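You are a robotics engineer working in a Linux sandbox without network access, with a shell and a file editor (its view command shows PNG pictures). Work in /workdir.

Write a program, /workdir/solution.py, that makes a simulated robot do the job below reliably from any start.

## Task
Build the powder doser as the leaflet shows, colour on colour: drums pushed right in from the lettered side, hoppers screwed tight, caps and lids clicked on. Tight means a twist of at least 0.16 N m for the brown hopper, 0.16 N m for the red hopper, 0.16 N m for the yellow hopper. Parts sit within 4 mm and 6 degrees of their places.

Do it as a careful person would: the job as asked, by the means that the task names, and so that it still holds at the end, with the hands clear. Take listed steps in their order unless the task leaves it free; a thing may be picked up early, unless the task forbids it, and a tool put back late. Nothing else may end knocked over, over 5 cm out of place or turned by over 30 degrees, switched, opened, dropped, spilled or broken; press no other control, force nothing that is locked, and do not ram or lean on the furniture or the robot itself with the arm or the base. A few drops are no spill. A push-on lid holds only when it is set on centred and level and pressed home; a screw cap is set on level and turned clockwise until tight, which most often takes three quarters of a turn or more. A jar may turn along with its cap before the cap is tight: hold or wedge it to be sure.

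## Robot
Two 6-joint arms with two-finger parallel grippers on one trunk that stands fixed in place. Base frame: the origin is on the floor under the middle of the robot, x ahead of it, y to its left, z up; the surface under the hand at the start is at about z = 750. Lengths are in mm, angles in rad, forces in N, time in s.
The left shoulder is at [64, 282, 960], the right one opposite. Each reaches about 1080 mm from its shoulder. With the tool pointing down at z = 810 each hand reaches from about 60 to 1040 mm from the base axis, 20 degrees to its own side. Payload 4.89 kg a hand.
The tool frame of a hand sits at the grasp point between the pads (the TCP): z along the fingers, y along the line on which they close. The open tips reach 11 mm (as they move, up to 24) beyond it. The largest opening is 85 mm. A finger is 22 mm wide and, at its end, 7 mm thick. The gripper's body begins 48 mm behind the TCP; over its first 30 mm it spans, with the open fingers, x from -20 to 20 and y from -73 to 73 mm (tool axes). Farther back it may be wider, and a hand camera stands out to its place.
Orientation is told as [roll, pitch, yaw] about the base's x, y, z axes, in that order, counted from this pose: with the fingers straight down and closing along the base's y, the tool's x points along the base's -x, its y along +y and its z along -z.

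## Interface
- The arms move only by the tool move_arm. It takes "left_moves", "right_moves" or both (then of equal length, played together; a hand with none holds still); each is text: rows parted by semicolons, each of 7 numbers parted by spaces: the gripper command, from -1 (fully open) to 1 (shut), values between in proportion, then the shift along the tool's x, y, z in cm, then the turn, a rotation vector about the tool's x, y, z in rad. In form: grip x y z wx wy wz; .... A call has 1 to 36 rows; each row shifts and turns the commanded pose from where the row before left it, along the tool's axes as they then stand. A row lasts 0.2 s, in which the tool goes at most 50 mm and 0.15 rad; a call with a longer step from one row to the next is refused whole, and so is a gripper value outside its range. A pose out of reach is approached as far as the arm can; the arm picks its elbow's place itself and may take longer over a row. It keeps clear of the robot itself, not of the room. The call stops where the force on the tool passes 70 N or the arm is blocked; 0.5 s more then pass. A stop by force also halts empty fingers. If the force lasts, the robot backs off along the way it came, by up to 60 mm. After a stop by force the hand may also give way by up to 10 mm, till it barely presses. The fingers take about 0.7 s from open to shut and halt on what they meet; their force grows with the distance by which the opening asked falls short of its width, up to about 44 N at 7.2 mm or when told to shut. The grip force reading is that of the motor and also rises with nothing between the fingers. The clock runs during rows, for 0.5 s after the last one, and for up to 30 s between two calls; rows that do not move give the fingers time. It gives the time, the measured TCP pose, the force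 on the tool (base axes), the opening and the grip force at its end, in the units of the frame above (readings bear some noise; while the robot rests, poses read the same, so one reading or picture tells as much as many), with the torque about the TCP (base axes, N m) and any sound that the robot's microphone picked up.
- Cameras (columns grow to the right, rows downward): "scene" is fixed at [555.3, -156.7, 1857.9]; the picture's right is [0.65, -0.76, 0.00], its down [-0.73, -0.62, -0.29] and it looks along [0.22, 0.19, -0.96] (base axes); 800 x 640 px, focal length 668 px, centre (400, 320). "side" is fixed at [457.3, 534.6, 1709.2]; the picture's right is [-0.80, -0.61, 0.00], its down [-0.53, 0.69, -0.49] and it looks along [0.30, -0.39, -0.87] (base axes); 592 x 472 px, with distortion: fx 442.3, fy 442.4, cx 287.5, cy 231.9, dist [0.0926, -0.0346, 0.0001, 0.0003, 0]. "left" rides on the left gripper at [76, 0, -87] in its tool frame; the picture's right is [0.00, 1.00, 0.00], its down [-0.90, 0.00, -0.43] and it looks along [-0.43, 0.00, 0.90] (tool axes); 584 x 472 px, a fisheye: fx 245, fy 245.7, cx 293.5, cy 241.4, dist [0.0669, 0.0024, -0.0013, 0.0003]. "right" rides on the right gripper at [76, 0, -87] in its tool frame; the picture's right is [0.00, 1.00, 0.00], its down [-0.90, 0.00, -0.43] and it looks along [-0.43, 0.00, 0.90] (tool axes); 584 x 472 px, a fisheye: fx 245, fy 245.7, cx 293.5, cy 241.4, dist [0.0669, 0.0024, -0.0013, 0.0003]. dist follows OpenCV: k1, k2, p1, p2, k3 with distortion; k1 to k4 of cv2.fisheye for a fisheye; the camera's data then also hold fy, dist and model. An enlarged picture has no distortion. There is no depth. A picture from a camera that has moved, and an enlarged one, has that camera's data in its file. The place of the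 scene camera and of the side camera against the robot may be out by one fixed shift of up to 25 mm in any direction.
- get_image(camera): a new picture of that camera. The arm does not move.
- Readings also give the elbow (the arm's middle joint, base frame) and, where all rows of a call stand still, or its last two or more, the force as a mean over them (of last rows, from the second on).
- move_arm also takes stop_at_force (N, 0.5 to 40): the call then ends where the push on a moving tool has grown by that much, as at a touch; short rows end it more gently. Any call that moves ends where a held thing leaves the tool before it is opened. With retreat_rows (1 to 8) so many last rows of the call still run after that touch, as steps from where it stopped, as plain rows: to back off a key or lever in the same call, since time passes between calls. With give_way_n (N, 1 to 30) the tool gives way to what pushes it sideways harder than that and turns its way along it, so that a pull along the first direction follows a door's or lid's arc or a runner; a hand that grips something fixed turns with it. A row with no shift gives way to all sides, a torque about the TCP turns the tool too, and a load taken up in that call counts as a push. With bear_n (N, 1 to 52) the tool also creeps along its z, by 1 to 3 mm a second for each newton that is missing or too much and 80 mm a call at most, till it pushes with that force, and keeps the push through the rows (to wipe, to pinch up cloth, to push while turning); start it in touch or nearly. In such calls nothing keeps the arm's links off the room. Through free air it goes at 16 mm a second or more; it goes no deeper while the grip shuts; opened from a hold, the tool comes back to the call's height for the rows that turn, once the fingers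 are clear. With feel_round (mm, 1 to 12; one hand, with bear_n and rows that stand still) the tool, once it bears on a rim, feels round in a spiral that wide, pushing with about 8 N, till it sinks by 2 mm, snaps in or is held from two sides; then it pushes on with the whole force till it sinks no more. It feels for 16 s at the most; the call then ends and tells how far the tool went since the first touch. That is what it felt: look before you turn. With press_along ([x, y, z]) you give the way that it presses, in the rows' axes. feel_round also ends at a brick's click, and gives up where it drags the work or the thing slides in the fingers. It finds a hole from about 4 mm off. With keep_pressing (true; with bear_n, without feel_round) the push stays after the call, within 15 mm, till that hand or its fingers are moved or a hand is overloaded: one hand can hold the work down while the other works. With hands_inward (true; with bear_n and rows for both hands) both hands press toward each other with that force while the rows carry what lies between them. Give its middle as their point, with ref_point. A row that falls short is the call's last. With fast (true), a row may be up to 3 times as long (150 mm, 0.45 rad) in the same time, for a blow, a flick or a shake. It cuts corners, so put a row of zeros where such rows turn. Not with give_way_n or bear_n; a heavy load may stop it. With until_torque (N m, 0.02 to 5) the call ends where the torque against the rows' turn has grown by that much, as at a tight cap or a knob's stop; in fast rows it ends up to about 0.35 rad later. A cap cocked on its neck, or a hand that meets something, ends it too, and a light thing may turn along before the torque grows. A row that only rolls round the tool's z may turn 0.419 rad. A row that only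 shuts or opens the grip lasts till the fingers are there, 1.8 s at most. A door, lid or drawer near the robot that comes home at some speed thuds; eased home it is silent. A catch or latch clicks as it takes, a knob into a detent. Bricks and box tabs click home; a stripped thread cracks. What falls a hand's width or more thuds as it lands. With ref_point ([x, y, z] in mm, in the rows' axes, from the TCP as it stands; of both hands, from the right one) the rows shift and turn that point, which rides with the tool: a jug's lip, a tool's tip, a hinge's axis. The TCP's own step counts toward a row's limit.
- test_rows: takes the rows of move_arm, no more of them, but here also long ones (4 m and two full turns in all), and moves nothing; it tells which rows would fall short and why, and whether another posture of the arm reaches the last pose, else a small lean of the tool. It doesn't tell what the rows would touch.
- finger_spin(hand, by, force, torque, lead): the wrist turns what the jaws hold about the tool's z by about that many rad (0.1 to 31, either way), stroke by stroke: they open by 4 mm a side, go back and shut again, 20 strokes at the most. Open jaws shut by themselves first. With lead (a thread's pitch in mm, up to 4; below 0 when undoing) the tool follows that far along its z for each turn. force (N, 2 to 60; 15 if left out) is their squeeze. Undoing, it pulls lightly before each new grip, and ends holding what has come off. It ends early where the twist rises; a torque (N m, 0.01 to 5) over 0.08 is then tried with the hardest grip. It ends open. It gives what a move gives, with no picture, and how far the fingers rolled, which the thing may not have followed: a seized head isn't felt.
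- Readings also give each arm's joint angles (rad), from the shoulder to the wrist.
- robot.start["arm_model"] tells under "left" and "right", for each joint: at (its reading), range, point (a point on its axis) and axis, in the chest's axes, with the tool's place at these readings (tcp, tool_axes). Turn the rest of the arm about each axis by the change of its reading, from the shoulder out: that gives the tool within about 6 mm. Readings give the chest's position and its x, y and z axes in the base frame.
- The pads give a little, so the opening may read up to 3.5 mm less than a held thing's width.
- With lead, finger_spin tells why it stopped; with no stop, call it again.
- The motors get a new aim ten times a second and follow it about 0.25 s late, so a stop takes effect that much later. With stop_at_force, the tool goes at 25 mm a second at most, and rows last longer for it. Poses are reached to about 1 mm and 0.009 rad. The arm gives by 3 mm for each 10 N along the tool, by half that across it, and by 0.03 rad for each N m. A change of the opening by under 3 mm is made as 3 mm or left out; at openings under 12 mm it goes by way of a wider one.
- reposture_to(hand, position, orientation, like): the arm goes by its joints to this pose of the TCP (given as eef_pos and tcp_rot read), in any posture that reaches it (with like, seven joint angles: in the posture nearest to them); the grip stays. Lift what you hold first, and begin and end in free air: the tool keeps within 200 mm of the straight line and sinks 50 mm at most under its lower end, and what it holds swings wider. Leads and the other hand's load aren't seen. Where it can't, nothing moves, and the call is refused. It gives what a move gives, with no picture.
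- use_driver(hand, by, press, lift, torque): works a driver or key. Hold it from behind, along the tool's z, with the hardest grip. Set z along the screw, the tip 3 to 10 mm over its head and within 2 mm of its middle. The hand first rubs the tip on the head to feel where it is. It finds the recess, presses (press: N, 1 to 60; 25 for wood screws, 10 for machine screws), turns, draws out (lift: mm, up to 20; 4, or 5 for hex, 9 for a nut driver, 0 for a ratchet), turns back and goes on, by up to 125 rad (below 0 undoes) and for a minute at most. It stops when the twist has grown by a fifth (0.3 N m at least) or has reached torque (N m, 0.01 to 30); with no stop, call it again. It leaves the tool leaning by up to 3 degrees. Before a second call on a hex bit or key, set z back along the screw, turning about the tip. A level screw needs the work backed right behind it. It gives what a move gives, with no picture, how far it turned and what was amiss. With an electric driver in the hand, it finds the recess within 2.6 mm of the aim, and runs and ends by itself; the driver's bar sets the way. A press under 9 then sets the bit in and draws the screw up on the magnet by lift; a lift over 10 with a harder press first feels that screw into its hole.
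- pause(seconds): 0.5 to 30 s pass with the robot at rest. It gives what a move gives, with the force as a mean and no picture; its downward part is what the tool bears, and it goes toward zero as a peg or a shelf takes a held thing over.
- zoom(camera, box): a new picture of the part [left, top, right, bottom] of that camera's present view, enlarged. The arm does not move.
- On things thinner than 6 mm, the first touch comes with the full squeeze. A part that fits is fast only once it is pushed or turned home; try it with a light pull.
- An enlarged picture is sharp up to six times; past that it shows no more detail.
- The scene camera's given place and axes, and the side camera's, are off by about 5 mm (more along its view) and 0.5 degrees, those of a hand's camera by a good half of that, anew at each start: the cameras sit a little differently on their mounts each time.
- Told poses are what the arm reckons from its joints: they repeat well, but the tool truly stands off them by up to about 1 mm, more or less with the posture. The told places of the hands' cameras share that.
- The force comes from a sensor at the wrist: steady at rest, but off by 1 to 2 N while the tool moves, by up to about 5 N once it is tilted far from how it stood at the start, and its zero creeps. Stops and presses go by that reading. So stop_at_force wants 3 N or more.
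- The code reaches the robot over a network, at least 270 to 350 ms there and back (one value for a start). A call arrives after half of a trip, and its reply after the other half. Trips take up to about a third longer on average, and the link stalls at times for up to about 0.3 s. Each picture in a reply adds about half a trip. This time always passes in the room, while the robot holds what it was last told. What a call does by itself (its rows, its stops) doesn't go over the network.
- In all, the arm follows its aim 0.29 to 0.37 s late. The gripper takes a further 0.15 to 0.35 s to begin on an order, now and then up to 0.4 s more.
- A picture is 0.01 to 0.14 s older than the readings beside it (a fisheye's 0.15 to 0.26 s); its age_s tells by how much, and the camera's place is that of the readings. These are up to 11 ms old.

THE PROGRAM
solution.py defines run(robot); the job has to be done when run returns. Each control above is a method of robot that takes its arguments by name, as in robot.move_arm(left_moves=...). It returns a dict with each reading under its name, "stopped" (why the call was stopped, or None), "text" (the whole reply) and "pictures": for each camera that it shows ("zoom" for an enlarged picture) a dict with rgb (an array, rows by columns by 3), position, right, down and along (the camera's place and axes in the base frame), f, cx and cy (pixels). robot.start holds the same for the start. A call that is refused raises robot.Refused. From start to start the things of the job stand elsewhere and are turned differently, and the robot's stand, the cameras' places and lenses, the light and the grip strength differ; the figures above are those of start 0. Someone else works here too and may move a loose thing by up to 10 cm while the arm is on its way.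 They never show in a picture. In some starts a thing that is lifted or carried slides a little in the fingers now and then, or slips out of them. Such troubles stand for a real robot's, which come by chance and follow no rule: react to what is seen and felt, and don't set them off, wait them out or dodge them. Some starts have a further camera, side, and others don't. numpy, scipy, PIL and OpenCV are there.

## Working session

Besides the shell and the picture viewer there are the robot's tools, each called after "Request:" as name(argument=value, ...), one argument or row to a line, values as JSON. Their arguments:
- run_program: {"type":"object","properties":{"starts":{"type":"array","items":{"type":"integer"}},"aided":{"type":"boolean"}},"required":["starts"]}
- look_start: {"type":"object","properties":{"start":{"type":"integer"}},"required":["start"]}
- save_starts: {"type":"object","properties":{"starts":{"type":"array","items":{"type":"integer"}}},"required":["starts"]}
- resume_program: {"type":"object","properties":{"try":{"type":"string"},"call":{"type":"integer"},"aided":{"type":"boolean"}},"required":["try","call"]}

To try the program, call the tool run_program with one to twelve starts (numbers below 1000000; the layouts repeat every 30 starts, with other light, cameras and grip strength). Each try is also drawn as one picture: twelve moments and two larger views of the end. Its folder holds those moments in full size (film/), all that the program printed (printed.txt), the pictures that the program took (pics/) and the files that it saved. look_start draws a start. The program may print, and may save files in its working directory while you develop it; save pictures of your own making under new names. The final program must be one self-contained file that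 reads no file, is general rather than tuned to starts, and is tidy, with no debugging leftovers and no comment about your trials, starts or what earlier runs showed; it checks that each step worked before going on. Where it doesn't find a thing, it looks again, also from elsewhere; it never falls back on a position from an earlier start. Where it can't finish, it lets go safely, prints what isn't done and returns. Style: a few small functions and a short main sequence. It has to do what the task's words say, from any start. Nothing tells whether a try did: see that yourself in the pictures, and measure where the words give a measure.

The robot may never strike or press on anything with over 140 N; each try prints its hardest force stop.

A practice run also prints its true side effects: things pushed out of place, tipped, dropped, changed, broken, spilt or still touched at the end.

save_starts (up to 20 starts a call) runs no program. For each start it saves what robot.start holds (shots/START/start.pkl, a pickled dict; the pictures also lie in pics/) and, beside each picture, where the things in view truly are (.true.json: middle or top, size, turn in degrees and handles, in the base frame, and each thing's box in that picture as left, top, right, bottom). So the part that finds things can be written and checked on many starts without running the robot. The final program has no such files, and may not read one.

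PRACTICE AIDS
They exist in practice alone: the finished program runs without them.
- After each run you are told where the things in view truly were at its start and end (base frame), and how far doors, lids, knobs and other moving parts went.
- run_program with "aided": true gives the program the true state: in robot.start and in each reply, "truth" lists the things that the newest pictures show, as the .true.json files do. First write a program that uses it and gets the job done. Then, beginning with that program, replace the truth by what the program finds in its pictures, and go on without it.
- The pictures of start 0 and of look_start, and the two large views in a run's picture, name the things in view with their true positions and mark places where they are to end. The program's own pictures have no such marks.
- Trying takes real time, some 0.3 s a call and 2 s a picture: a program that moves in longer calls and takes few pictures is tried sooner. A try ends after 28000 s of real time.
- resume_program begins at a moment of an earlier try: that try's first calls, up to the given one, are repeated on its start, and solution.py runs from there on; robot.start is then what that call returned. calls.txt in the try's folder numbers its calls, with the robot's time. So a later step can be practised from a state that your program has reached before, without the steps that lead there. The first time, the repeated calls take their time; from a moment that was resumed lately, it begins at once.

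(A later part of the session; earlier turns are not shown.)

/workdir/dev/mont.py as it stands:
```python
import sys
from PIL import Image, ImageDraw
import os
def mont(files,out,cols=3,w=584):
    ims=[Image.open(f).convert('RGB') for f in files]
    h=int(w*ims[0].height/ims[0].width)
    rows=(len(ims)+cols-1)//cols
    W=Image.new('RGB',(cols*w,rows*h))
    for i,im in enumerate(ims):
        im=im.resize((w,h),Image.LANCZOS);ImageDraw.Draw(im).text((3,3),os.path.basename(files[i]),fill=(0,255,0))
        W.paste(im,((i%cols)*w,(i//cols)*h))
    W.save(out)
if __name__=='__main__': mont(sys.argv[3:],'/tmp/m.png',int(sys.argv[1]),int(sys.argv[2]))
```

View /workdir/runs/047_start124/film.png

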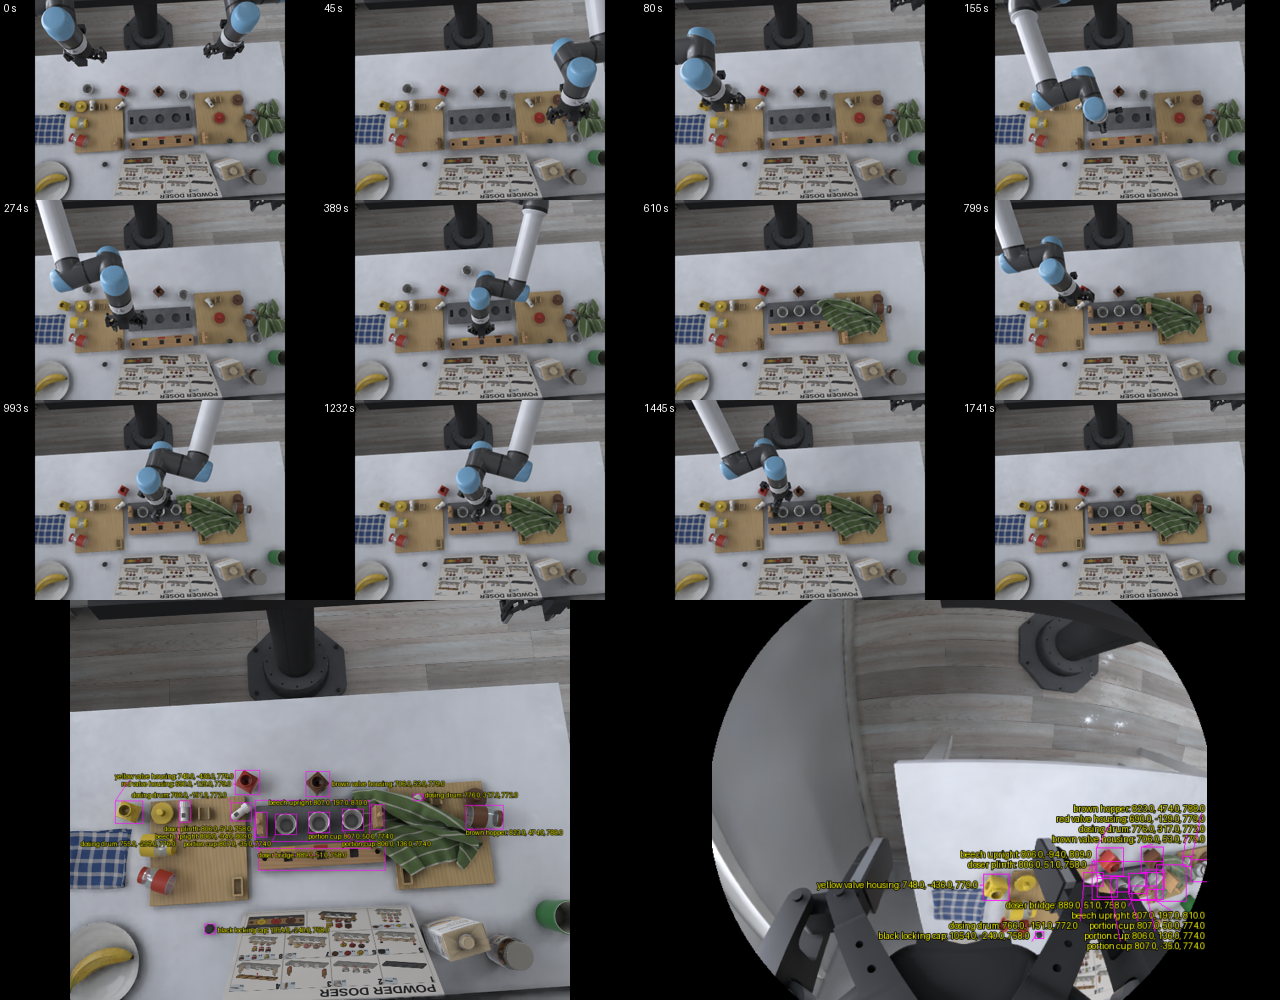

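```bash
cd /workdir; sed -n 1,170p runs/047_start124/log.txt | cut -c1-190; cat dev/x_nap.py; cat dev/pics.py
```

```text
     0 c0 p0 STEP survey  wall 0 cpu 4
    94 c67 p32   sight plinth slate 0.44@[842  50 757] 0.34@[844  72 749] 0.30@[842 -34 762]
   164 c90 p42   sight bridge beech 0.49@[962  53 759] 0.47@[962 137 757]
   164 c90 p42   sight upright beech 0.56@[954 265 813] 0.52@[ 955 -164  814]
   164 c90 p42   sight cup white 0.63@[728 182 768] 0.58@[ 665 -316  768] 0.52@[973 532 767] 0.37@[1051   24  767] 0.34@[1045  181  781]
   164 c90 p42   sight housing red 0.41@[ 690 -128  778] 0.24@[861 355 765]
   164 c90 p42   sight housing brown 0.36@[705  53 779] 0.25@[873 505 796] 0.21@[766 463 774]
   164 c90 p42   sight housing yellow 0.48@[ 748 -435  779] 0.18@[ 747 -347  781]
   164 c90 p42   sight hopper red 0.39@[ 925 -361  788] 0.21@[860 357 763]
   164 c90 p42   sight hopper brown 0.48@[869 517 780] 0.21@[775 468 760]
   164 c90 p42   sight hopper yellow 0.51@[ 842 -357  788] 0.20@[ 758 -356  755]
   164 c90 p42   sight lid red 0.62@[859 357 772]
   164 c90 p42   sight lid brown 0.63@[771 465 773]
   164 c90 p42   sight lid yellow 0.66@[ 755 -354  773]
   164 c90 p42   sight drum white 0.76@[777 314 772] 0.68@[ 766 -149  771] 0.67@[ 755 -294  776] 0.42@[1037  185  770] 0.34@[1029  -20  765]
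   164 c90 p42   sight cap black 0.54@[980 397 768] 0.49@[1055 -239  758] 0.32@[835 -92 775] 0.24@[831 141 777]
   276 c153 p72 fix [0.9 0.2 0.4] [-0.3 -0.1  0.2] [-0.5 -0.8  3.3] [-0.  -0.3  0. ]
   276 c153 p72 STEP draw_near plinth 0 wall 703 cpu 130
   307 c158 p74   examine plinth r0.74 n2 [844.1  50.1 749.9] [-0.   0.3 -0. ] moved 1.6 
   316 c162 p76   examine cup r0.63 n2 [728.3 182.3 749. ] [ 0.3 -0.8  7.9] moved 1.4 
   316 c162 p76   cost clear_way 0.0
   321 c164 p77   refit cup True r0.64 n276 moved [ 0.2 -0.1 -0.1] 0.0 
   329 c167 p77   clasp left cup gap 53.6/53.4 lean 0.01 [728.4 182.3 789.2] F [0.1 0.3 0. ]
   333 c169 p77   lifted [-0. -0. 42.]
   333 c170 p78   in hand cup r0.60  slid [-0.2 -0.1 -0.1] [ 0.1 -0.8 -0. ] 
   333 c170 p78   set down cup None
   333 c170 p78   cost set_down 0.0
   340 c172 p78   feel set_down False short [0.  0.1 0.5] F [ 0.5  0.3 -0.6] lean 0.01 
   344 c174 p78   feel set_down True short [ 0.   0.1 11.1] F [0.5 0.1 0. ] lean 0.01 
   348 c176 p78 DRAG plinth 39.72833198717217
   348 c176 p78   cost drag 0.0
   351 c178 p79   refit plinth True r0.79 n627 moved [ 0.2 -0.3 -0.5] 0.2 
   359 c181 p79   feel drag False short [-0.3 -0.2  0.1] F [ 0.1 -0.2  0. ] lean 0.00 
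   367 c184 p79 STEP draw_near plinth 0 wall 789 cpu 132
   375 c188 p81   examine plinth r0.79 n2 [806.5  50.6 749.5] [ 0.   0.1 -0.1] moved 1.4 
   375 c188 p81 STEP draw_near bridge 0 wall 799 cpu 133
   385 c192 p83   examine bridge r0.82 n2 [962.1  52.2 750. ] [ 0.  -0.1  0.7] moved 0.9 
   385 c192 p83 DRAG bridge 37.55018403911345
   385 c192 p83   cost drag 0.3
   389 c194 p84   refit bridge True r0.88 n701 moved [ 0.5 -0.1 -0.3] 0.0 
   397 c197 p84   feel drag False short [ 0.2  0.4 -0.4] F [0.4 0.  0.9] lean 0.50 
   405 c200 p84 STEP draw_near bridge 0 wall 834 cpu 134
   413 c204 p86   examine bridge r0.24 n2 [891.2  66.2 753.5] [ 5.9 13.   4.4] moved 36.9 
   433 c212 p90   sight bridge beech 0.39@[888 137 758] 0.32@[888 -34 757]
   446 c216 p92   examine bridge r0.57 n2 [887.8 136.4 749.9] [0.  0.1 0. ] moved 0.2 
   446 c216 p92 STEP advance cup 0.0 wall 877 cpu 140
   456 c220 p94   examine cup r0.66 n2 [583.9   0.7 748.9] [ 0.  -0.  -0.1] moved 0.5 
   456 c220 p94   cost plan 0.0
   460 c222 p95   refit cup True r0.64 n272 moved [-0.1 -0.1 -0. ] 0.0 
   468 c225 p95   clasp left cup gap 52.9/53.4 lean 0.00 [583.8   1.1 789.5] F [ 0.8  0.  -0.1]
   472 c227 p95   lifted [ 0. -0. 42.]
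   472 c228 p96   in hand cup r0.59  slid [-0.3  0.1 -0. ] [-0.  -0.6 -0. ] 
   472 c228 p96   cost join 0.0
   472 c228 p96   outlook [0. 0. 0.] lean 0.01
   476 c230 p97   in hand cup r0.70  slid [ 0.1  0.2 -0.4] [-0.  -0.4 -0. ] 
   476 c230 p97   refit plinth True r0.84 n487 moved [-1.4 -0.   0.1] 0.2 
   479 c232 p98   in hand cup r0.69  slid [-0.2 -0.1 -0.1] [-0.   0.1 -0. ] 
   479 c232 p98   refit plinth True r0.83 n917 moved [0.1 0.1 0. ] 0.0 
   484 c234 p98   feel join False short [ 1.2 -0.4  2.6] F [-0.4  0.7  3.6] lean 0.01 [-0.36  1.37  0.34]
   489 c236 p98 STEP advance cup 0.0 wall 921 cpu 142
   495 c240 p100   refit plinth True r0.85 n436 moved [-0.3  0.  -0. ] 0.0 
   495 c240 p100   examine cup r0.73 n2 [806.2  50.2 755.1] [-0.7 -0.1 15.2] moved 0.9 
   495 c240 p100   seat cup out/aside/angle [-0.44  1.28  0.7 ] fast True
   495 c240 p100 STEP advance cup 85.0 wall 927 cpu 143
   505 c244 p102   examine cup r0.58 n2 [973.5 532.  749. ] [ 0.7 -0.4 -4. ] moved 0.7 
   505 c244 p102   cost plan 1.7
   512 c246 p103   refit cup True r0.46 n267 moved [ 0.1 -0.  -0.1] 0.0 
   520 c249 p103   clasp left cup gap 53.6/53.4 lean 0.26 [972.5 533.7 790. ] F [ 0.6  0.5 -0.2]
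   525 c251 p103   lifted [  0. -20.  41.]
   525 c252 p104   in hand cup r0.51  slid [-0.8 -0.5  1. ] [ 0.1 -0.9 -0. ] 
   525 c252 p104   cost join 0.1
   525 c252 p104   outlook [0. 0. 0.] lean 0.25
   530 c254 p105   in hand cup r0.49  slid [ 0.1 -0.   0.2] [ 0.   0.3 -0. ] 
   530 c254 p105   refit plinth True r0.52 n491 moved [ 0.2 -0.1 -0.2] 0.0 
   533 c256 p106   in hand cup r0.48  slid [-0.1  0.2 -0.2] [ 0.  -0.1 -0. ] 
   533 c256 p106   refit plinth True r0.50 n907 moved [ 0.1 -0.   0. ] 0.0 
   539 c258 p106   feel join False short [ 0.1 -0.   2.1] F [-0.5  0.6  3.2] lean 0.25 [-0.94  0.09  0.23]
   543 c260 p106 STEP advance cup 85.0 wall 1056 cpu 145
   549 c264 p108   refit plinth True r0.57 n444 moved [-0.3  0.2  0.1] 0.1 
   549 c264 p108   examine cup r0.59 n2 [805.2 135.7 754.7] [-1.  -0.4 29.9] moved 2.0 
   549 c264 p108   seat cup out/aside/angle [-0.78  0.24  1.08] fast True
   549 c264 p108 STEP advance cup -85.0 wall 1063 cpu 146
   562 c269 p110   examine cup r0.61 n2 [ 665.2 -315.9  749. ] [  1.1   0.  -12.1] moved 7.4 
   562 c269 p110   cost plan 0.0
   568 c271 p111   refit cup True r0.60 n275 moved [ 0.1  0.1 -0.1] 0.0 
   575 c274 p111   clasp right cup gap 52.9/53.4 lean 0.02 [ 665.1 -316.5  789.3] F [-0.4  0.5  0.9]
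   580 c276 p111   lifted [-1. -0. 42.]
   580 c277 p112   in hand cup r0.56  slid [-0.5  0.6 -0.3] [ 0.2 -1.3  0. ] 
   580 c277 p112   cost join 0.0
   580 c277 p112   outlook [0. 0. 0.] lean 0.02
   584 c279 p113   in hand cup r0.65  slid [ 0.2  0.2 -0.4] [0.  0.5 0. ] 
   584 c279 p113   refit plinth True r0.82 n385 moved [ 0.9  1.  -0. ] 0.1 
   587 c281 p114   in hand cup r0.63  slid [ 0.1 -0.1 -0.2] [0.1 0.2 0. ] 
   587 c281 p114   refit plinth True r0.82 n760 moved [ 0.   0.1 -0. ] 0.1 
   594 c284 p114   feel join True short [0.9 0.1 3.3] F [-0.2  0.1  0.7] lean 0.01 [0.27 0.89 0.15]
   598 c286 p114 STEP advance cup -85.0 wall 1115 cpu 148
   604 c290 p116   refit plinth True r0.76 n437 moved [ 0.  -0.1  0.3] 0.1 
   604 c290 p116   examine cup r0.66 n2 [806.7 -33.1 755.4] [ 0.9 -0.3 -0.3] moved 1.4 
   604 c290 p116   seat cup out/aside/angle [-0.44  0.75  1.01] fast True
   604 c290 p116 STEP advance upright 145.0 wall 1121 cpu 148
   618 c295 p118   examine upright r0.72 n2 [954.2 265.  769.6] [-0.1  0.1 -0.1] moved 0.9 
   618 c295 p118   cost plan 0.1
   624 c297 p119   refit upright True r0.76 n209 moved [-0.5 -0.4 -0.1] 0.1 
   632 c301 p119   clasp left upright gap 16.0/16.0 lean 0.26 [950.8 264.7 832. ] F [0.7 0.4 0.6]
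   637 c303 p119   lifted [ 0.  0. 42.]
   637 c304 p120   in hand upright r0.62  slid [-1.2  0.2  0.6] [-0.   0.2  0. ] 
   637 c304 p120   cost join 0.1
   637 c304 p120   outlook [0. 0. 0.] lean 0.27
   640 c306 p121   in hand upright r0.61  slid [-0.3  0.   0.6] [-0.   0.5  0. ] 
   640 c306 p121   refit plinth True r0.60 n406 moved [-0.6 -0.6 -0.6] 0.1 
   643 c308 p122   in hand upright r0.60  slid [-0.2 -0.1  0.5] [-0.   1.5 -0. ] 
   643 c308 p122   refit plinth True r0.58 n755 moved [-0.1 -1.1  0.1] 0.1 
   648 c311 p122   feel join True short [ 0.3  0.1 14.1] F [1.1 0.  2.3] lean 0.30 [11.1   0.23  0.4 ]
   664 c312 p122      move_arm {'bear_n': 10, 'feel_round': 3, 'press_along': [0.2946384983754757, 0.006723590309048611, 0.9555851341499618]} stopped in row 3 (left hand): it sank and bears 
   664 c312 p122   wriggle [1.15 1.83 1.  ]
   667 c314 p122 STEP advance upright 145.0 wall 1255 cpu 150
   674 c318 p124   refit plinth True r0.43 n389 moved [0.4 0.4 0.2] 0.1 
   674 c318 p124   examine upright r0.45 n2 [805.3 197.1 773. ] [-2.9 -2.7 -0.1] moved 6.9 
   674 c318 p124   cost plan 0.0
   679 c320 p125   refit upright True r0.59 n214 moved [-0.5  1.2 -0. ] 1.6 
   687 c324 p125   clasp left upright gap 16.3/16.0 lean 0.07 [802.2 200.3 835.7] F [ 1.  -3.8 -0.2]
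   691 c326 p125   lifted [-0.  1. 36.]
   691 c327 p126   in hand upright r0.71  slid [-0.   0.1  0.6] [0.1 0.4 0. ] 
   691 c327 p126   cost join 0.0
   691 c327 p126   outlook [0. 0. 0.] lean 0.01
   693 c329 p127   in hand upright r0.70  slid [0.2 0.4 0.8] [0.1 0.  0.1] 
   693 c329 p127   refit plinth True r0.58 n366 moved [-0.   0.   0.2] 0.0 
   696 c331 p128   in hand upright r0.63  slid [-0.7 -0.2  3.9] [ 0.1 -0.4 -0.1] 
   696 c331 p128   refit plinth True r0.58 n657 moved [-0.1 -0.3 -0.1] 0.0 
   702 c334 p128   feel join True short [-0.2  0.2 10.8] F [0.9 1.1 0. ] lean 0.00 [7.79 0.25 0.18]
   719 c335 p128      move_arm {'bear_n': 10, 'feel_round': 3, 'press_along': [0.0010342972301998596, -0.0037860746789595877, 0.9999922979042213]} None the left tool went since the first tou
   719 c335 p128   wriggle [6.99 0.23 0.53]
   726 c339 p128   feel join True short [-0.3  0.3 11.8] F [ 0.8  0.2 -0.4] lean 0.00 [8.79 1.19 0.29]
   740 c340 p128      move_arm {'bear_n': 10, 'feel_round': 3, 'press_along': [-0.0029669642384379928, -0.0027918670626071638, 0.9999917012663218]} stopped in row 3 (left hand): it sank and 
   740 c340 p128   wriggle [0.28 1.5  1.57]
   744 c342 p128 STEP advance upright 145.0 wall 1538 cpu 152
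   750 c346 p130   refit plinth True r0.47 n403 moved [-0.3  0.4 -0.2] 0.1 
   750 c346 p130   examine upright r0.54 n2 [805.7 195.8 767.8] [-1.1  1.6 -0. ] moved 1.8 
   750 c346 p130   seat upright out/aside/angle [2.28 1.81 1.96] fast True
   750 c346 p130 STEP advance upright -145.0 wall 1544 cpu 152
   764 c351 p132   examine upright r0.63 n2 [ 954.8 -164.   769.7] [ 0.   0.2 -0.1] moved 0.9 
   764 c351 p132   cost plan 0.1
   769 c353 p133   refit upright True r0.81 n212 moved [-0.3  0.2 -0.1] 0.1 
   776 c356 p133   clasp right upright gap 16.0/16.0 lean 0.26 [ 952.3 -163.8  832. ] F [-0.3 -0.6  1. ]
   780 c358 p133   lifted [ 0.  0. 42.]
   780 c359 p134   in hand upright r0.64  slid [-1.   0.9  1.1] [ 0.3  2.  -0. ] 
   780 c359 p134   cost join 0.1
   780 c359 p134   outlook [0. 0. 0.] lean 0.30
   783 c361 p135   in hand upright r0.65  slid [-0.   0.1  0.2] [ 0.1  0.3 -0.1] 
   783 c361 p135   refit plinth True r0.69 n387 moved [1.4 1.9 0. ] 0.1 
   786 c363 p136   in hand upright r0.67  slid [ 0.3 -0.1 -0.4] [-0.  -0.2 -0. ] 
   786 c363 p136   refit plinth True r0.68 n731 moved [-0.  -0.1  0. ] 0.0 
   793 c366 p136   feel join True short [-0.3 -0.1  3.5] F [-0.1 -0.4  0.6] lean 0.30 [0.51 0.31 0.17]
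   797 c368 p136 STEP advance upright -145.0 wall 1589 cpu 154
   804 c372 p138   refit plinth True r0.74 n418 moved [-0.4 -0.1  0.2] 0.1 
   804 c372 p138   examine upright r0.66 n2 [805.6 -92.9 766. ] [0.  0.1 0.1] moved 0.8 
   804 c372 p138   seat upright out/aside/angle [0.25 0.27 0.32] fast True
   804 c372 p138 STEP advance bridge 0 wall 1594 cpu 155
   817 c377 p140   examine bridge r0.61 n2 [888.2 136.5 750.5] [ 0.1  0.4 -0.1] moved 0.7 
   817 c377 p140   cost plan 24.5
   823 c379 p141   refit bridge True r0.59 n619 moved [ 0.3 -0.1 -0.4] 0.1 
   829 c382 p141   feel reach_for True short [ 0.5 -0.2  6.2] F [ 1.  -0.2  0.2] lean 0.01 
   829 c382 p141 MISHAP the fingers met something on their way to the bridge
   829 c382 p141 STEP advance cup 0.0 wall 1613 cpu 155
   840 c388 p143   refit plinth True r0.74 n382 moved [-1.3 -0.6  0.1] 0.1 
   840 c388 p143   examine cup r0.70 n2 [806.6  50.8 755.1] [-0.3 -0.2 15.2] moved 0.8 
   840 c388 p143   seat cup out/aside/angle [-0.72  1.57  0.39] fast True
   840 c388 p143 STEP advance cup 85.0 wall 1623 cpu 156
   847 c392 p145   refit plinth True r0.64 n289 moved [ 0.2 -0.4  0. ] 0.0 
   847 c392 p145   examine cup r0.70 n2 [805.5 136.3 755. ] [-0.4 -0.5 29.9] moved 1.2 
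def run(robot):
    a = A(robot, "left", 64.4)
    def snap(tag):
        robot.zoom(camera="left", box=[152, 90, 432, 370]); print(tag, a.pose[:3, 3], a.gap, a.force, a.odd())
    start = a.pose
    a.move(shift(z=13) @ start, step=5); a.jaws(0); snap("empty shut")
    a.move(shift(0, -15, 13) @ start, step=5); snap("empty moved")
    a.move(shift(z=13) @ start, step=5); a.jaws(64.4); a.move(start, step=5)
    a.move(start @ shift(y=30), step=3); a.move(start @ shift(y=24.5), step=3); snap("shoved")
    a.jaws(0); snap("shut")
    a.move(shift(-3, -15, 14) @ a.pose, step=5); snap("edged")
    a.move(shift(-10, -20, 20) @ a.pose, step=5); snap("up")
    a.move(shift(-30, -50, 40) @ a.pose, step=10); snap("away")
import sys,glob,os
sys.path.insert(0,'/workdir/dev')
from mont import mont
run=sys.argv[1];cols=int(sys.argv[2]);w=int(sys.argv[3])
fs=sorted(glob.glob(f'/workdir/runs/{run}/pics/*zoom.png'),key=lambda p:int(os.path.basename(p).split('_')[0]))
mont([fs[int(i)] for i in sys.argv[4:]],'/tmp/m.png',cols,w)
```

```bash
cd /workdir; cat dev/src/30_arm.py; cat dev/src/50_map.py
```

```text
# ---------------------------------------------------------------- arms

BASE = np.array([60.0, 420.0, 960.0])
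UPPER_ARM, FOREARM, WRIST_ASIDE, WRIST_OUT, HAND = 425.0, 392.0, 134.0, 100.0, 242.0
WIDEST, SLACK = 85.0, 11.0
EYE = np.array([76.0, 0.0, -87.0])  # about where the camera rides on the gripper
SPRING = 0.3  # how far the arm gives for each newton


class Mishap(Exception):
    """Something did not go as planned."""


def tip(gap):
    """How far the fingertips stand beyond the TCP at this opening."""
    return np.sqrt(57.5 ** 2 - (gap / 2 - 5.5) ** 2) - 32.5


def hand_boxes(gap):
    """The gripper as boxes (low corner, high corner) in the tool frame; the fingers come first."""
    y, z = gap / 2, tip(gap)
    finger = np.array([[(-11, y, z - 37.5), (11, y + 7, z)],
                       [(-7.5, y + 7, z - 38), (7.5, y + 15, z - 6.5)],
                       [(-19.5, y, -62), (19.5, y + 18, z - 37.5)],
                       [(-15, y + 18, -62), (15, y + 33, z - 42)]])
    body = [[(-20, -42, -100), (20, 42, -48)], [(-15, -73, -95), (15, 73, -58)],
            [(-56, -38, -125), (38, 38, -82)], [(38, -16, -125), (98, 16, -82)]]
    return np.vstack([finger, np.sort(finger * [1, -1, 1], 1), body])


def swept_boxes(width):
    """The room that the gripper takes while it closes on, or lets go of, something of this width."""
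    shut, ajar = hand_boxes(width), hand_boxes(min(width + SLACK, WIDEST) if width else 0)
    return np.stack([np.minimum(shut, ajar)[:, 0], np.maximum(shut, ajar)[:, 1]], 1)


def fouls(points, width):
    """Whether the gripper would meet any of these points (tool frame) on its way to a grip."""
    low, high = swept_boxes(width + 1.5).transpose(1, 0, 2)[:, :, None]
    return bool(((points > low - [1.5, 0, 999]) & (points < high + [1.5, 0, 1.5])).all(-1).any())


def grasps(points, width):
    """Whether both pads would reach well over the widest place of these points (tool frame)."""
    x, y, z = points.T
    between = y[(abs(x) < 8) & (abs(z - tip(width) + 20) < 17.5)]
    return min(between.max(initial=0), -between.min(initial=0)) > width / 2 - 0.15


@cache
def hand_points(width):
    """Points along the edges and over the ends of the gripper's boxes."""
    points = []
    for i, (low, high) in enumerate(swept_boxes(width)):
        axes = [np.linspace(a, b, int((b - a) / (5 if i in (0, 1, 4, 5) else 14)) + 2) for a, b in zip(low, high)]
        p = grid(*axes)
        points.append(p[(p[:, 2] == high[2]) | (np.sum((p == low) | (p == high), 1) >= 2)])
    return np.vstack(points)


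def lean(tools):
    return angle_between(tools[..., :3, 2], -Z)


def aimed(yaw, tilt=0.0, toward=0.0):
    """The tool pointing down, turned by `yaw`, then leant so that it points toward a heading."""
    return turn([np.sin(toward), -np.cos(toward), 0], tilt) @ turn(Z, yaw) @ pose(R=DOWN)


def fingertip(aims, point, push):
    """Tool poses, turned like the aims, that bring the edge of the shut fingertips leading a push to a point."""
    edges = np.clip(100 * aims[:, :3, 0] @ push, -11, 11)
    return np.array([pose(point) @ aim @ shift(-edge, 0, -tip(0)) for aim, edge in zip(aims, edges)])


class Posture:
    """The arm's joints for tool poses, and the strain of getting there (inf: out of reach)."""

    def __init__(self, side, tools):
        mirror = np.array([1, side, 1])
        along, across = tools[..., :3, 2] * mirror, tools[..., :3, 0] * mirror
        wrist = tools[..., :3, 3] * mirror - BASE - HAND * along
        span = np.maximum(np.hypot(wrist[..., 0], wrist[..., 1]), WRIST_ASIDE + 1)
        swing = heading(wrist) + np.arcsin(WRIST_ASIDE / span)
        out = np.stack([np.cos(swing), np.sin(swing), 0 * swing], -1)
        aside = np.cross(Z, out)
        spindle = unit(np.cross(along, aside))
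        knuckle = wrist - WRIST_OUT * spindle + WRIST_ASIDE * aside
        ahead, up = np.sum(knuckle * out, -1), knuckle[..., 2]
        cosine = (ahead ** 2 + up ** 2 - UPPER_ARM ** 2 - FOREARM ** 2) / (2 * UPPER_ARM * FOREARM)
        bend = np.arccos(np.clip(cosine, -1, 1))
        lift = np.arctan2(ahead, up) - np.arctan2(FOREARM * np.sin(bend), UPPER_ARM + FOREARM * np.cos(bend))
        elbow = UPPER_ARM * (np.sin(lift)[..., None] * out + np.cos(lift)[..., None] * Z)
        self.neutral = -spindle * mirror
        self.roll = side * np.arctan2(np.sum(np.cross(spindle, across) * along, -1), -np.sum(spindle * across, -1))
        sideways = np.abs(np.sum(along * aside, -1))
        fine = (bend > 0.22) & (bend < 2.7) & (ahead > 130) & (sideways < 0.93) & (np.abs(self.roll) < 2.95)
        strain = 3 * np.maximum(0.6 - bend, 0) + 0.04 * self.roll ** 2 + 5 * np.maximum(sideways - 0.75, 0)
        self.strain = np.where(fine, strain, np.inf)
        links = [wrist + 105 * along, wrist + 50 * along, wrist, wrist - WRIST_OUT * spindle, knuckle]
        links += [knuckle + t * (elbow - knuckle) for t in (0.2, 0.4, 0.6, 0.8, 1.0)]
        self.links = (np.stack(links, -2) + BASE) * mirror
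        self.radii = np.array([42, 45, 60, 60, 62, 48, 48, 48, 48, 70])


class Arm:
    """One arm with its gripper and camera; remembers the latest readings."""

    def __init__(self, robot, name):
        self.robot, self.name, self.side = robot, name, 1 if name == "left" else -1
        self.load = self.grip = self.other = None  # the part held, the tool's pose in its frame, the other arm
        self.opening, self.width, self.staying, self.snaps = WIDEST, 0.0, False, 0
        self.rest = pose((430, 520 * self.side, 1050), DOWN)
        self.read(robot.start)
        self.lens = robot.start["pictures"][name]
        self.camera = Camera(inv(self.pose) @ camera_pose(self.lens))

    def read(self, reply):
        told = {key[len(self.name) + 1:]: value for key, value in reply.items() if key.startswith(self.name + "_")}
        self.pose = pose(told["eef_pos"], Rotation.from_euler("xyz", told["tcp_rot"]).as_matrix() @ DOWN)
        self.force, self.gap, self.stopped = np.array(told["wrist_force"]), told["finger_gap"], reply["stopped"] or ""
        self.snaps += any("heard" in row and "snap" in row for row in reply["text"].splitlines())
        if self.load:
            self.load.pose = self.pose @ inv(self.grip)
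            if self.gap < 4:
                lost, self.load = self.load, None
                raise Mishap(f"the {lost} slipped out of the fingers")

    def posture(self, tools):
        return Posture(self.side, tools)

    def play(self, steps, **options):
        """Plays steps, each a pose relative to the one before; false if the robot stopped early."""
        grip = 1 - 2 * self.opening / WIDEST
        rows = [" ".join(f"{v:.5f}" for v in (grip, *step[:3, 3] / 10, *rotvec(step))) for step in steps]
        for first in range(0, len(rows), 36):
            self.read(self.robot.move_arm(**{self.name + "_moves": ";".join(rows[first:first + 36])}, **options))
            if self.load and "left the tool" in self.stopped:
                self.read(self.robot.pause(seconds=1))
                raise Mishap(f"something slipped in the {self.name} hand")
            if self.stopped:
                return False
        return True

    def between(self, a, b, fractions):
        """Poses on the straight way from a to b, with the wrist rolling within its range."""
        t = np.asarray(fractions)[:, None]
        way = np.tile(np.eye(4), (len(t), 1, 1))
        way[:, :3, 3] = a[:3, 3] * (1 - t) + b[:3, 3] * t
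        way[:, :3, 2] = along = unit(a[:3, 2] * (1 - t) + b[:3, 2] * t)
        roll = self.posture(a).roll * (1 - t) + self.posture(b).roll * t
        way[:, :3, 0] = Rotation.from_rotvec(-along * roll).apply(self.posture(way).neutral)
        way[:, :3, 1] = np.cross(along, way[:, :3, 0])
        return way

    def move(self, *goals, step=45.0, **options):
        """Goes through the goals in straight lines, by at most `step` a row, and eases to a halt."""
        way = [self.pose]
        for goal in goals:
            fine = [way[-1], *self.between(way[-1], goal, np.linspace(0, 1, 21)[1:])]
            hops = inv(fine[:-1]) @ fine[1:]
            rows = 20 * max(norm(hops[:, :3, 3], axis=1).max() / step, norm(rotvec(hops), axis=1).max() / 0.14)
            count = max(1, int(np.ceil(rows)))
            ticks = np.arange(1.0, count + 1)
            if goal is goals[-1] and rows * step > 12 and step > 6:
                ticks = np.r_[ticks[:-1], count - 0.25, count - 0.04, count]
            way += list(self.between(way[-1], goal, ticks / count))
        return self.play(inv(way[:-1]) @ way[1:], **options)

    def go(self, *goals, **options):
        """A move that is meant to get through; a short one with a load is made warily."""
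        if self.load and norm((self.pose - goals[-1])[:3, 3]) < 60 and len(goals) == 1:
            options.update(stop_at_force=15)
        if not self.move(*goals, **options) or norm((self.pose - goals[-1])[:3, 3]) > 20:
            raise Mishap(f"the {self.name} arm was held up ({self.stopped or 'out of reach'})")

    def settle(self, goal):
        """Goes to a nearby goal and takes up what error is left."""
        for _ in range(2):
            if stride(self.pose, goal) > 1.1:
                self.go(goal, step=15)

    def feel(self, goal, force, step=1.5):
        """Creeps toward a goal and eases off at a touch; true if it touched."""
        start, before = self.pose, self.force
        if self.move(goal, step=step, stop_at_force=force):
            return False
        back = unit((start - goal)[:3, 3])
        self.move(pose(back * np.clip(SPRING * ((self.force - before) @ back - 2), 0, 8)) @ self.pose, step=5)
        return True

    def wriggle(self, way):
        """Bears along a way and feels round in a spiral, till what it holds sinks in."""
        self.play([np.eye(4)] * 3, bear_n=10, feel_round=3, press_along=(way @ self.pose[:3, :3]).tolist())

    def jaws(self, opening):
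        self.opening = float(np.clip(opening, 0, WIDEST))
        self.play([np.eye(4)] * 2)

    def foresee(self, tool):
        """A blank view, as the hand camera would have it past its load from this pose."""
        axes = dict(zip(("right", "down", "along", "position"), (tool @ self.camera.told)[:3].T))
        view = View({"rgb": np.zeros((200, 200, 3)), "f": 90, "cx": 100, "cy": 100, **axes}, self.camera, self.gap)
        return view.behind([(self.load.solid, tool @ inv(self.grip))])

    def picture(self, points, margin=12.0):
        """An enlarged picture from the hand camera that takes in these points."""
        p = apply(inv(self.pose @ self.camera.mount), points)
        slopes = np.clip(p[:, :2] / np.maximum(p[:, 2:], 1), -1.4, 1.4)
        middle = (slopes.max(0) + slopes.min(0)) / 2
        half = max(np.ptp(slopes, axis=0).max() / 2 + margin / np.median(p[:, 2]), 0.2)
        rim = middle + half * np.array([(-1, -1), (-1, 1), (1, -1), (1, 1)])
        off = norm(rim, axis=1, keepdims=True)
        angle = np.arctan(off)
        bent = angle * np.polyval([*self.lens["dist"][::-1], 1], angle ** 2)
        pixels = rim / off * bent * self.lens["f"] + [self.lens["cx"], self.lens["cy"]]
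        box = np.clip([*pixels.min(0), *pixels.max(0)], 0, self.lens["rgb"].shape[1::-1] * 2)
        picture = self.robot.zoom(camera=self.name, box=[int(round(v)) for v in box])["pictures"]["zoom"]
        return View(picture, self.camera, self.gap)


# ---------------------------------------------------------------- the table


class Relief:
    """A map of heights, and the risk of being at a place near them."""

    CORNER, CELL, SHAPE = np.array([250.0, -850.0]), 2.0, (550, 850)
    # Room kept sideways, room kept above, and the cost of having less.
    MARGINS = ((2, 1.0, 12.0), (4, 2.5, 1.2), (10, 2.5, 0.4), (20, -25.0, 0.4))

    def __init__(self, heights):
        self.heights, self.wider = heights, {}

    @classmethod
    def cells(cls, points):
        index = np.clip(np.rint((points[..., :2] - cls.CORNER) / cls.CELL), 0, np.subtract(cls.SHAPE, 1)).astype(int)
        return index[..., 0], index[..., 1]

    @classmethod
    def of(cls, points):
        heights = np.zeros(cls.SHAPE, np.float32)
        np.maximum.at(heights, cls.cells(points), points[:, 2])
        return cls(heights)

    def grown(self, radius):
        if radius not in self.wider:
            size = 2 * int(radius / self.CELL) + 1
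            shape = cv2.MORPH_ELLIPSE if radius < 12 else cv2.MORPH_RECT
            self.wider[radius] = cv2.dilate(self.heights, cv2.getStructuringElement(shape, (size, size)))
        return self.wider[radius]

    def depth(self, points, radius):
        """How far the deepest of some points lies below the heights within a radius of it."""
        return (self.grown(radius)[self.cells(points)] - points[..., 2]).max(-1)

    def risk(self, points):
        cells, z = self.cells(points), points[..., 2]
        depths = [((self.grown(radius)[cells] - z).max(-1) + room, cost) for radius, room, cost in self.MARGINS]
        return sum(cost * np.clip(depth / 3, 0, 1) for depth, cost in depths) + np.maximum(depths[0][0], 0)


def blanked(view, parts):
    view = view.behind([])
    view.free = view.free.copy()
    for part in parts:
        if view.sees(part.hull[::9]).any():
            view.blank(part.hull[::3])
    return view


def behind(heights):
    """What may stand unseen behind tall things: they are taken to go on rising."""
    tall = cv2.morphologyEx(np.where(heights > TABLE + 85, heights, 0), cv2.MORPH_CLOSE, np.ones((13, 13)))
    tall = cv2.morphologyEx(tall, cv2.MORPH_OPEN, np.ones((1, 5)))
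    for _ in range(50):
        tall[1:] = np.maximum(tall[1:], (tall[:-1] + 2 * Relief.CELL) * (tall[:-1] > 0))
    return np.minimum(tall, TABLE + 280)


def chart(views, skyline, parts):
    """The relief of all but the parts, and where the table top is bare."""
    views, skyline = ([blanked(view, parts) for view in group] for group in (views, skyline))
    bare, board = np.zeros((2, *Relief.SHAPE), np.float32)
    for view in views:
        where = Relief.CORNER, Relief.CELL, Relief.SHAPE, TABLE + 6
        colours = view.level(view.image, *where) / (view.white * view.camera.cast).astype(np.float32)
        free = view.level(cv2.erode(view.free, np.ones((5, 5))), *where)
        bare += free * likeness(colours, "white")
        board += free * likeness(colours, "beech")
    lead = cv2.GaussianBlur(board - bare, (0, 0), 0.7) + 0.03 * cv2.GaussianBlur(board - bare, (0, 0), 8)
    known = np.vstack([part.hull for part in parts])
    low, tall = stereo(views, known, 2), stereo(views + skyline, known, 5)
    cloud = np.vstack([low[low[:, 2] < TABLE + 58], tall[tall[:, 2] > TABLE + 50]])
    things = cv2.morphologyEx(Relief.of(cloud).heights, cv2.MORPH_CLOSE, np.ones((5, 5)))
    things[things < TABLE + 18] = 0
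    things[cv2.boxFilter(np.sign(things), -1, (25, 25), normalize=False) < 20] = 0  # specks are false matches
    heights = np.maximum(np.maximum(things, behind(things)), TABLE + 10 * (lead > 0)).astype(np.float32)
    return heights, (lead < -0.3) & (heights == TABLE)
```

```bash
cd /workdir; python dev/pics.py 047_start124 3 520 100 101 102 103 104 105
```

```text
(no output)
```

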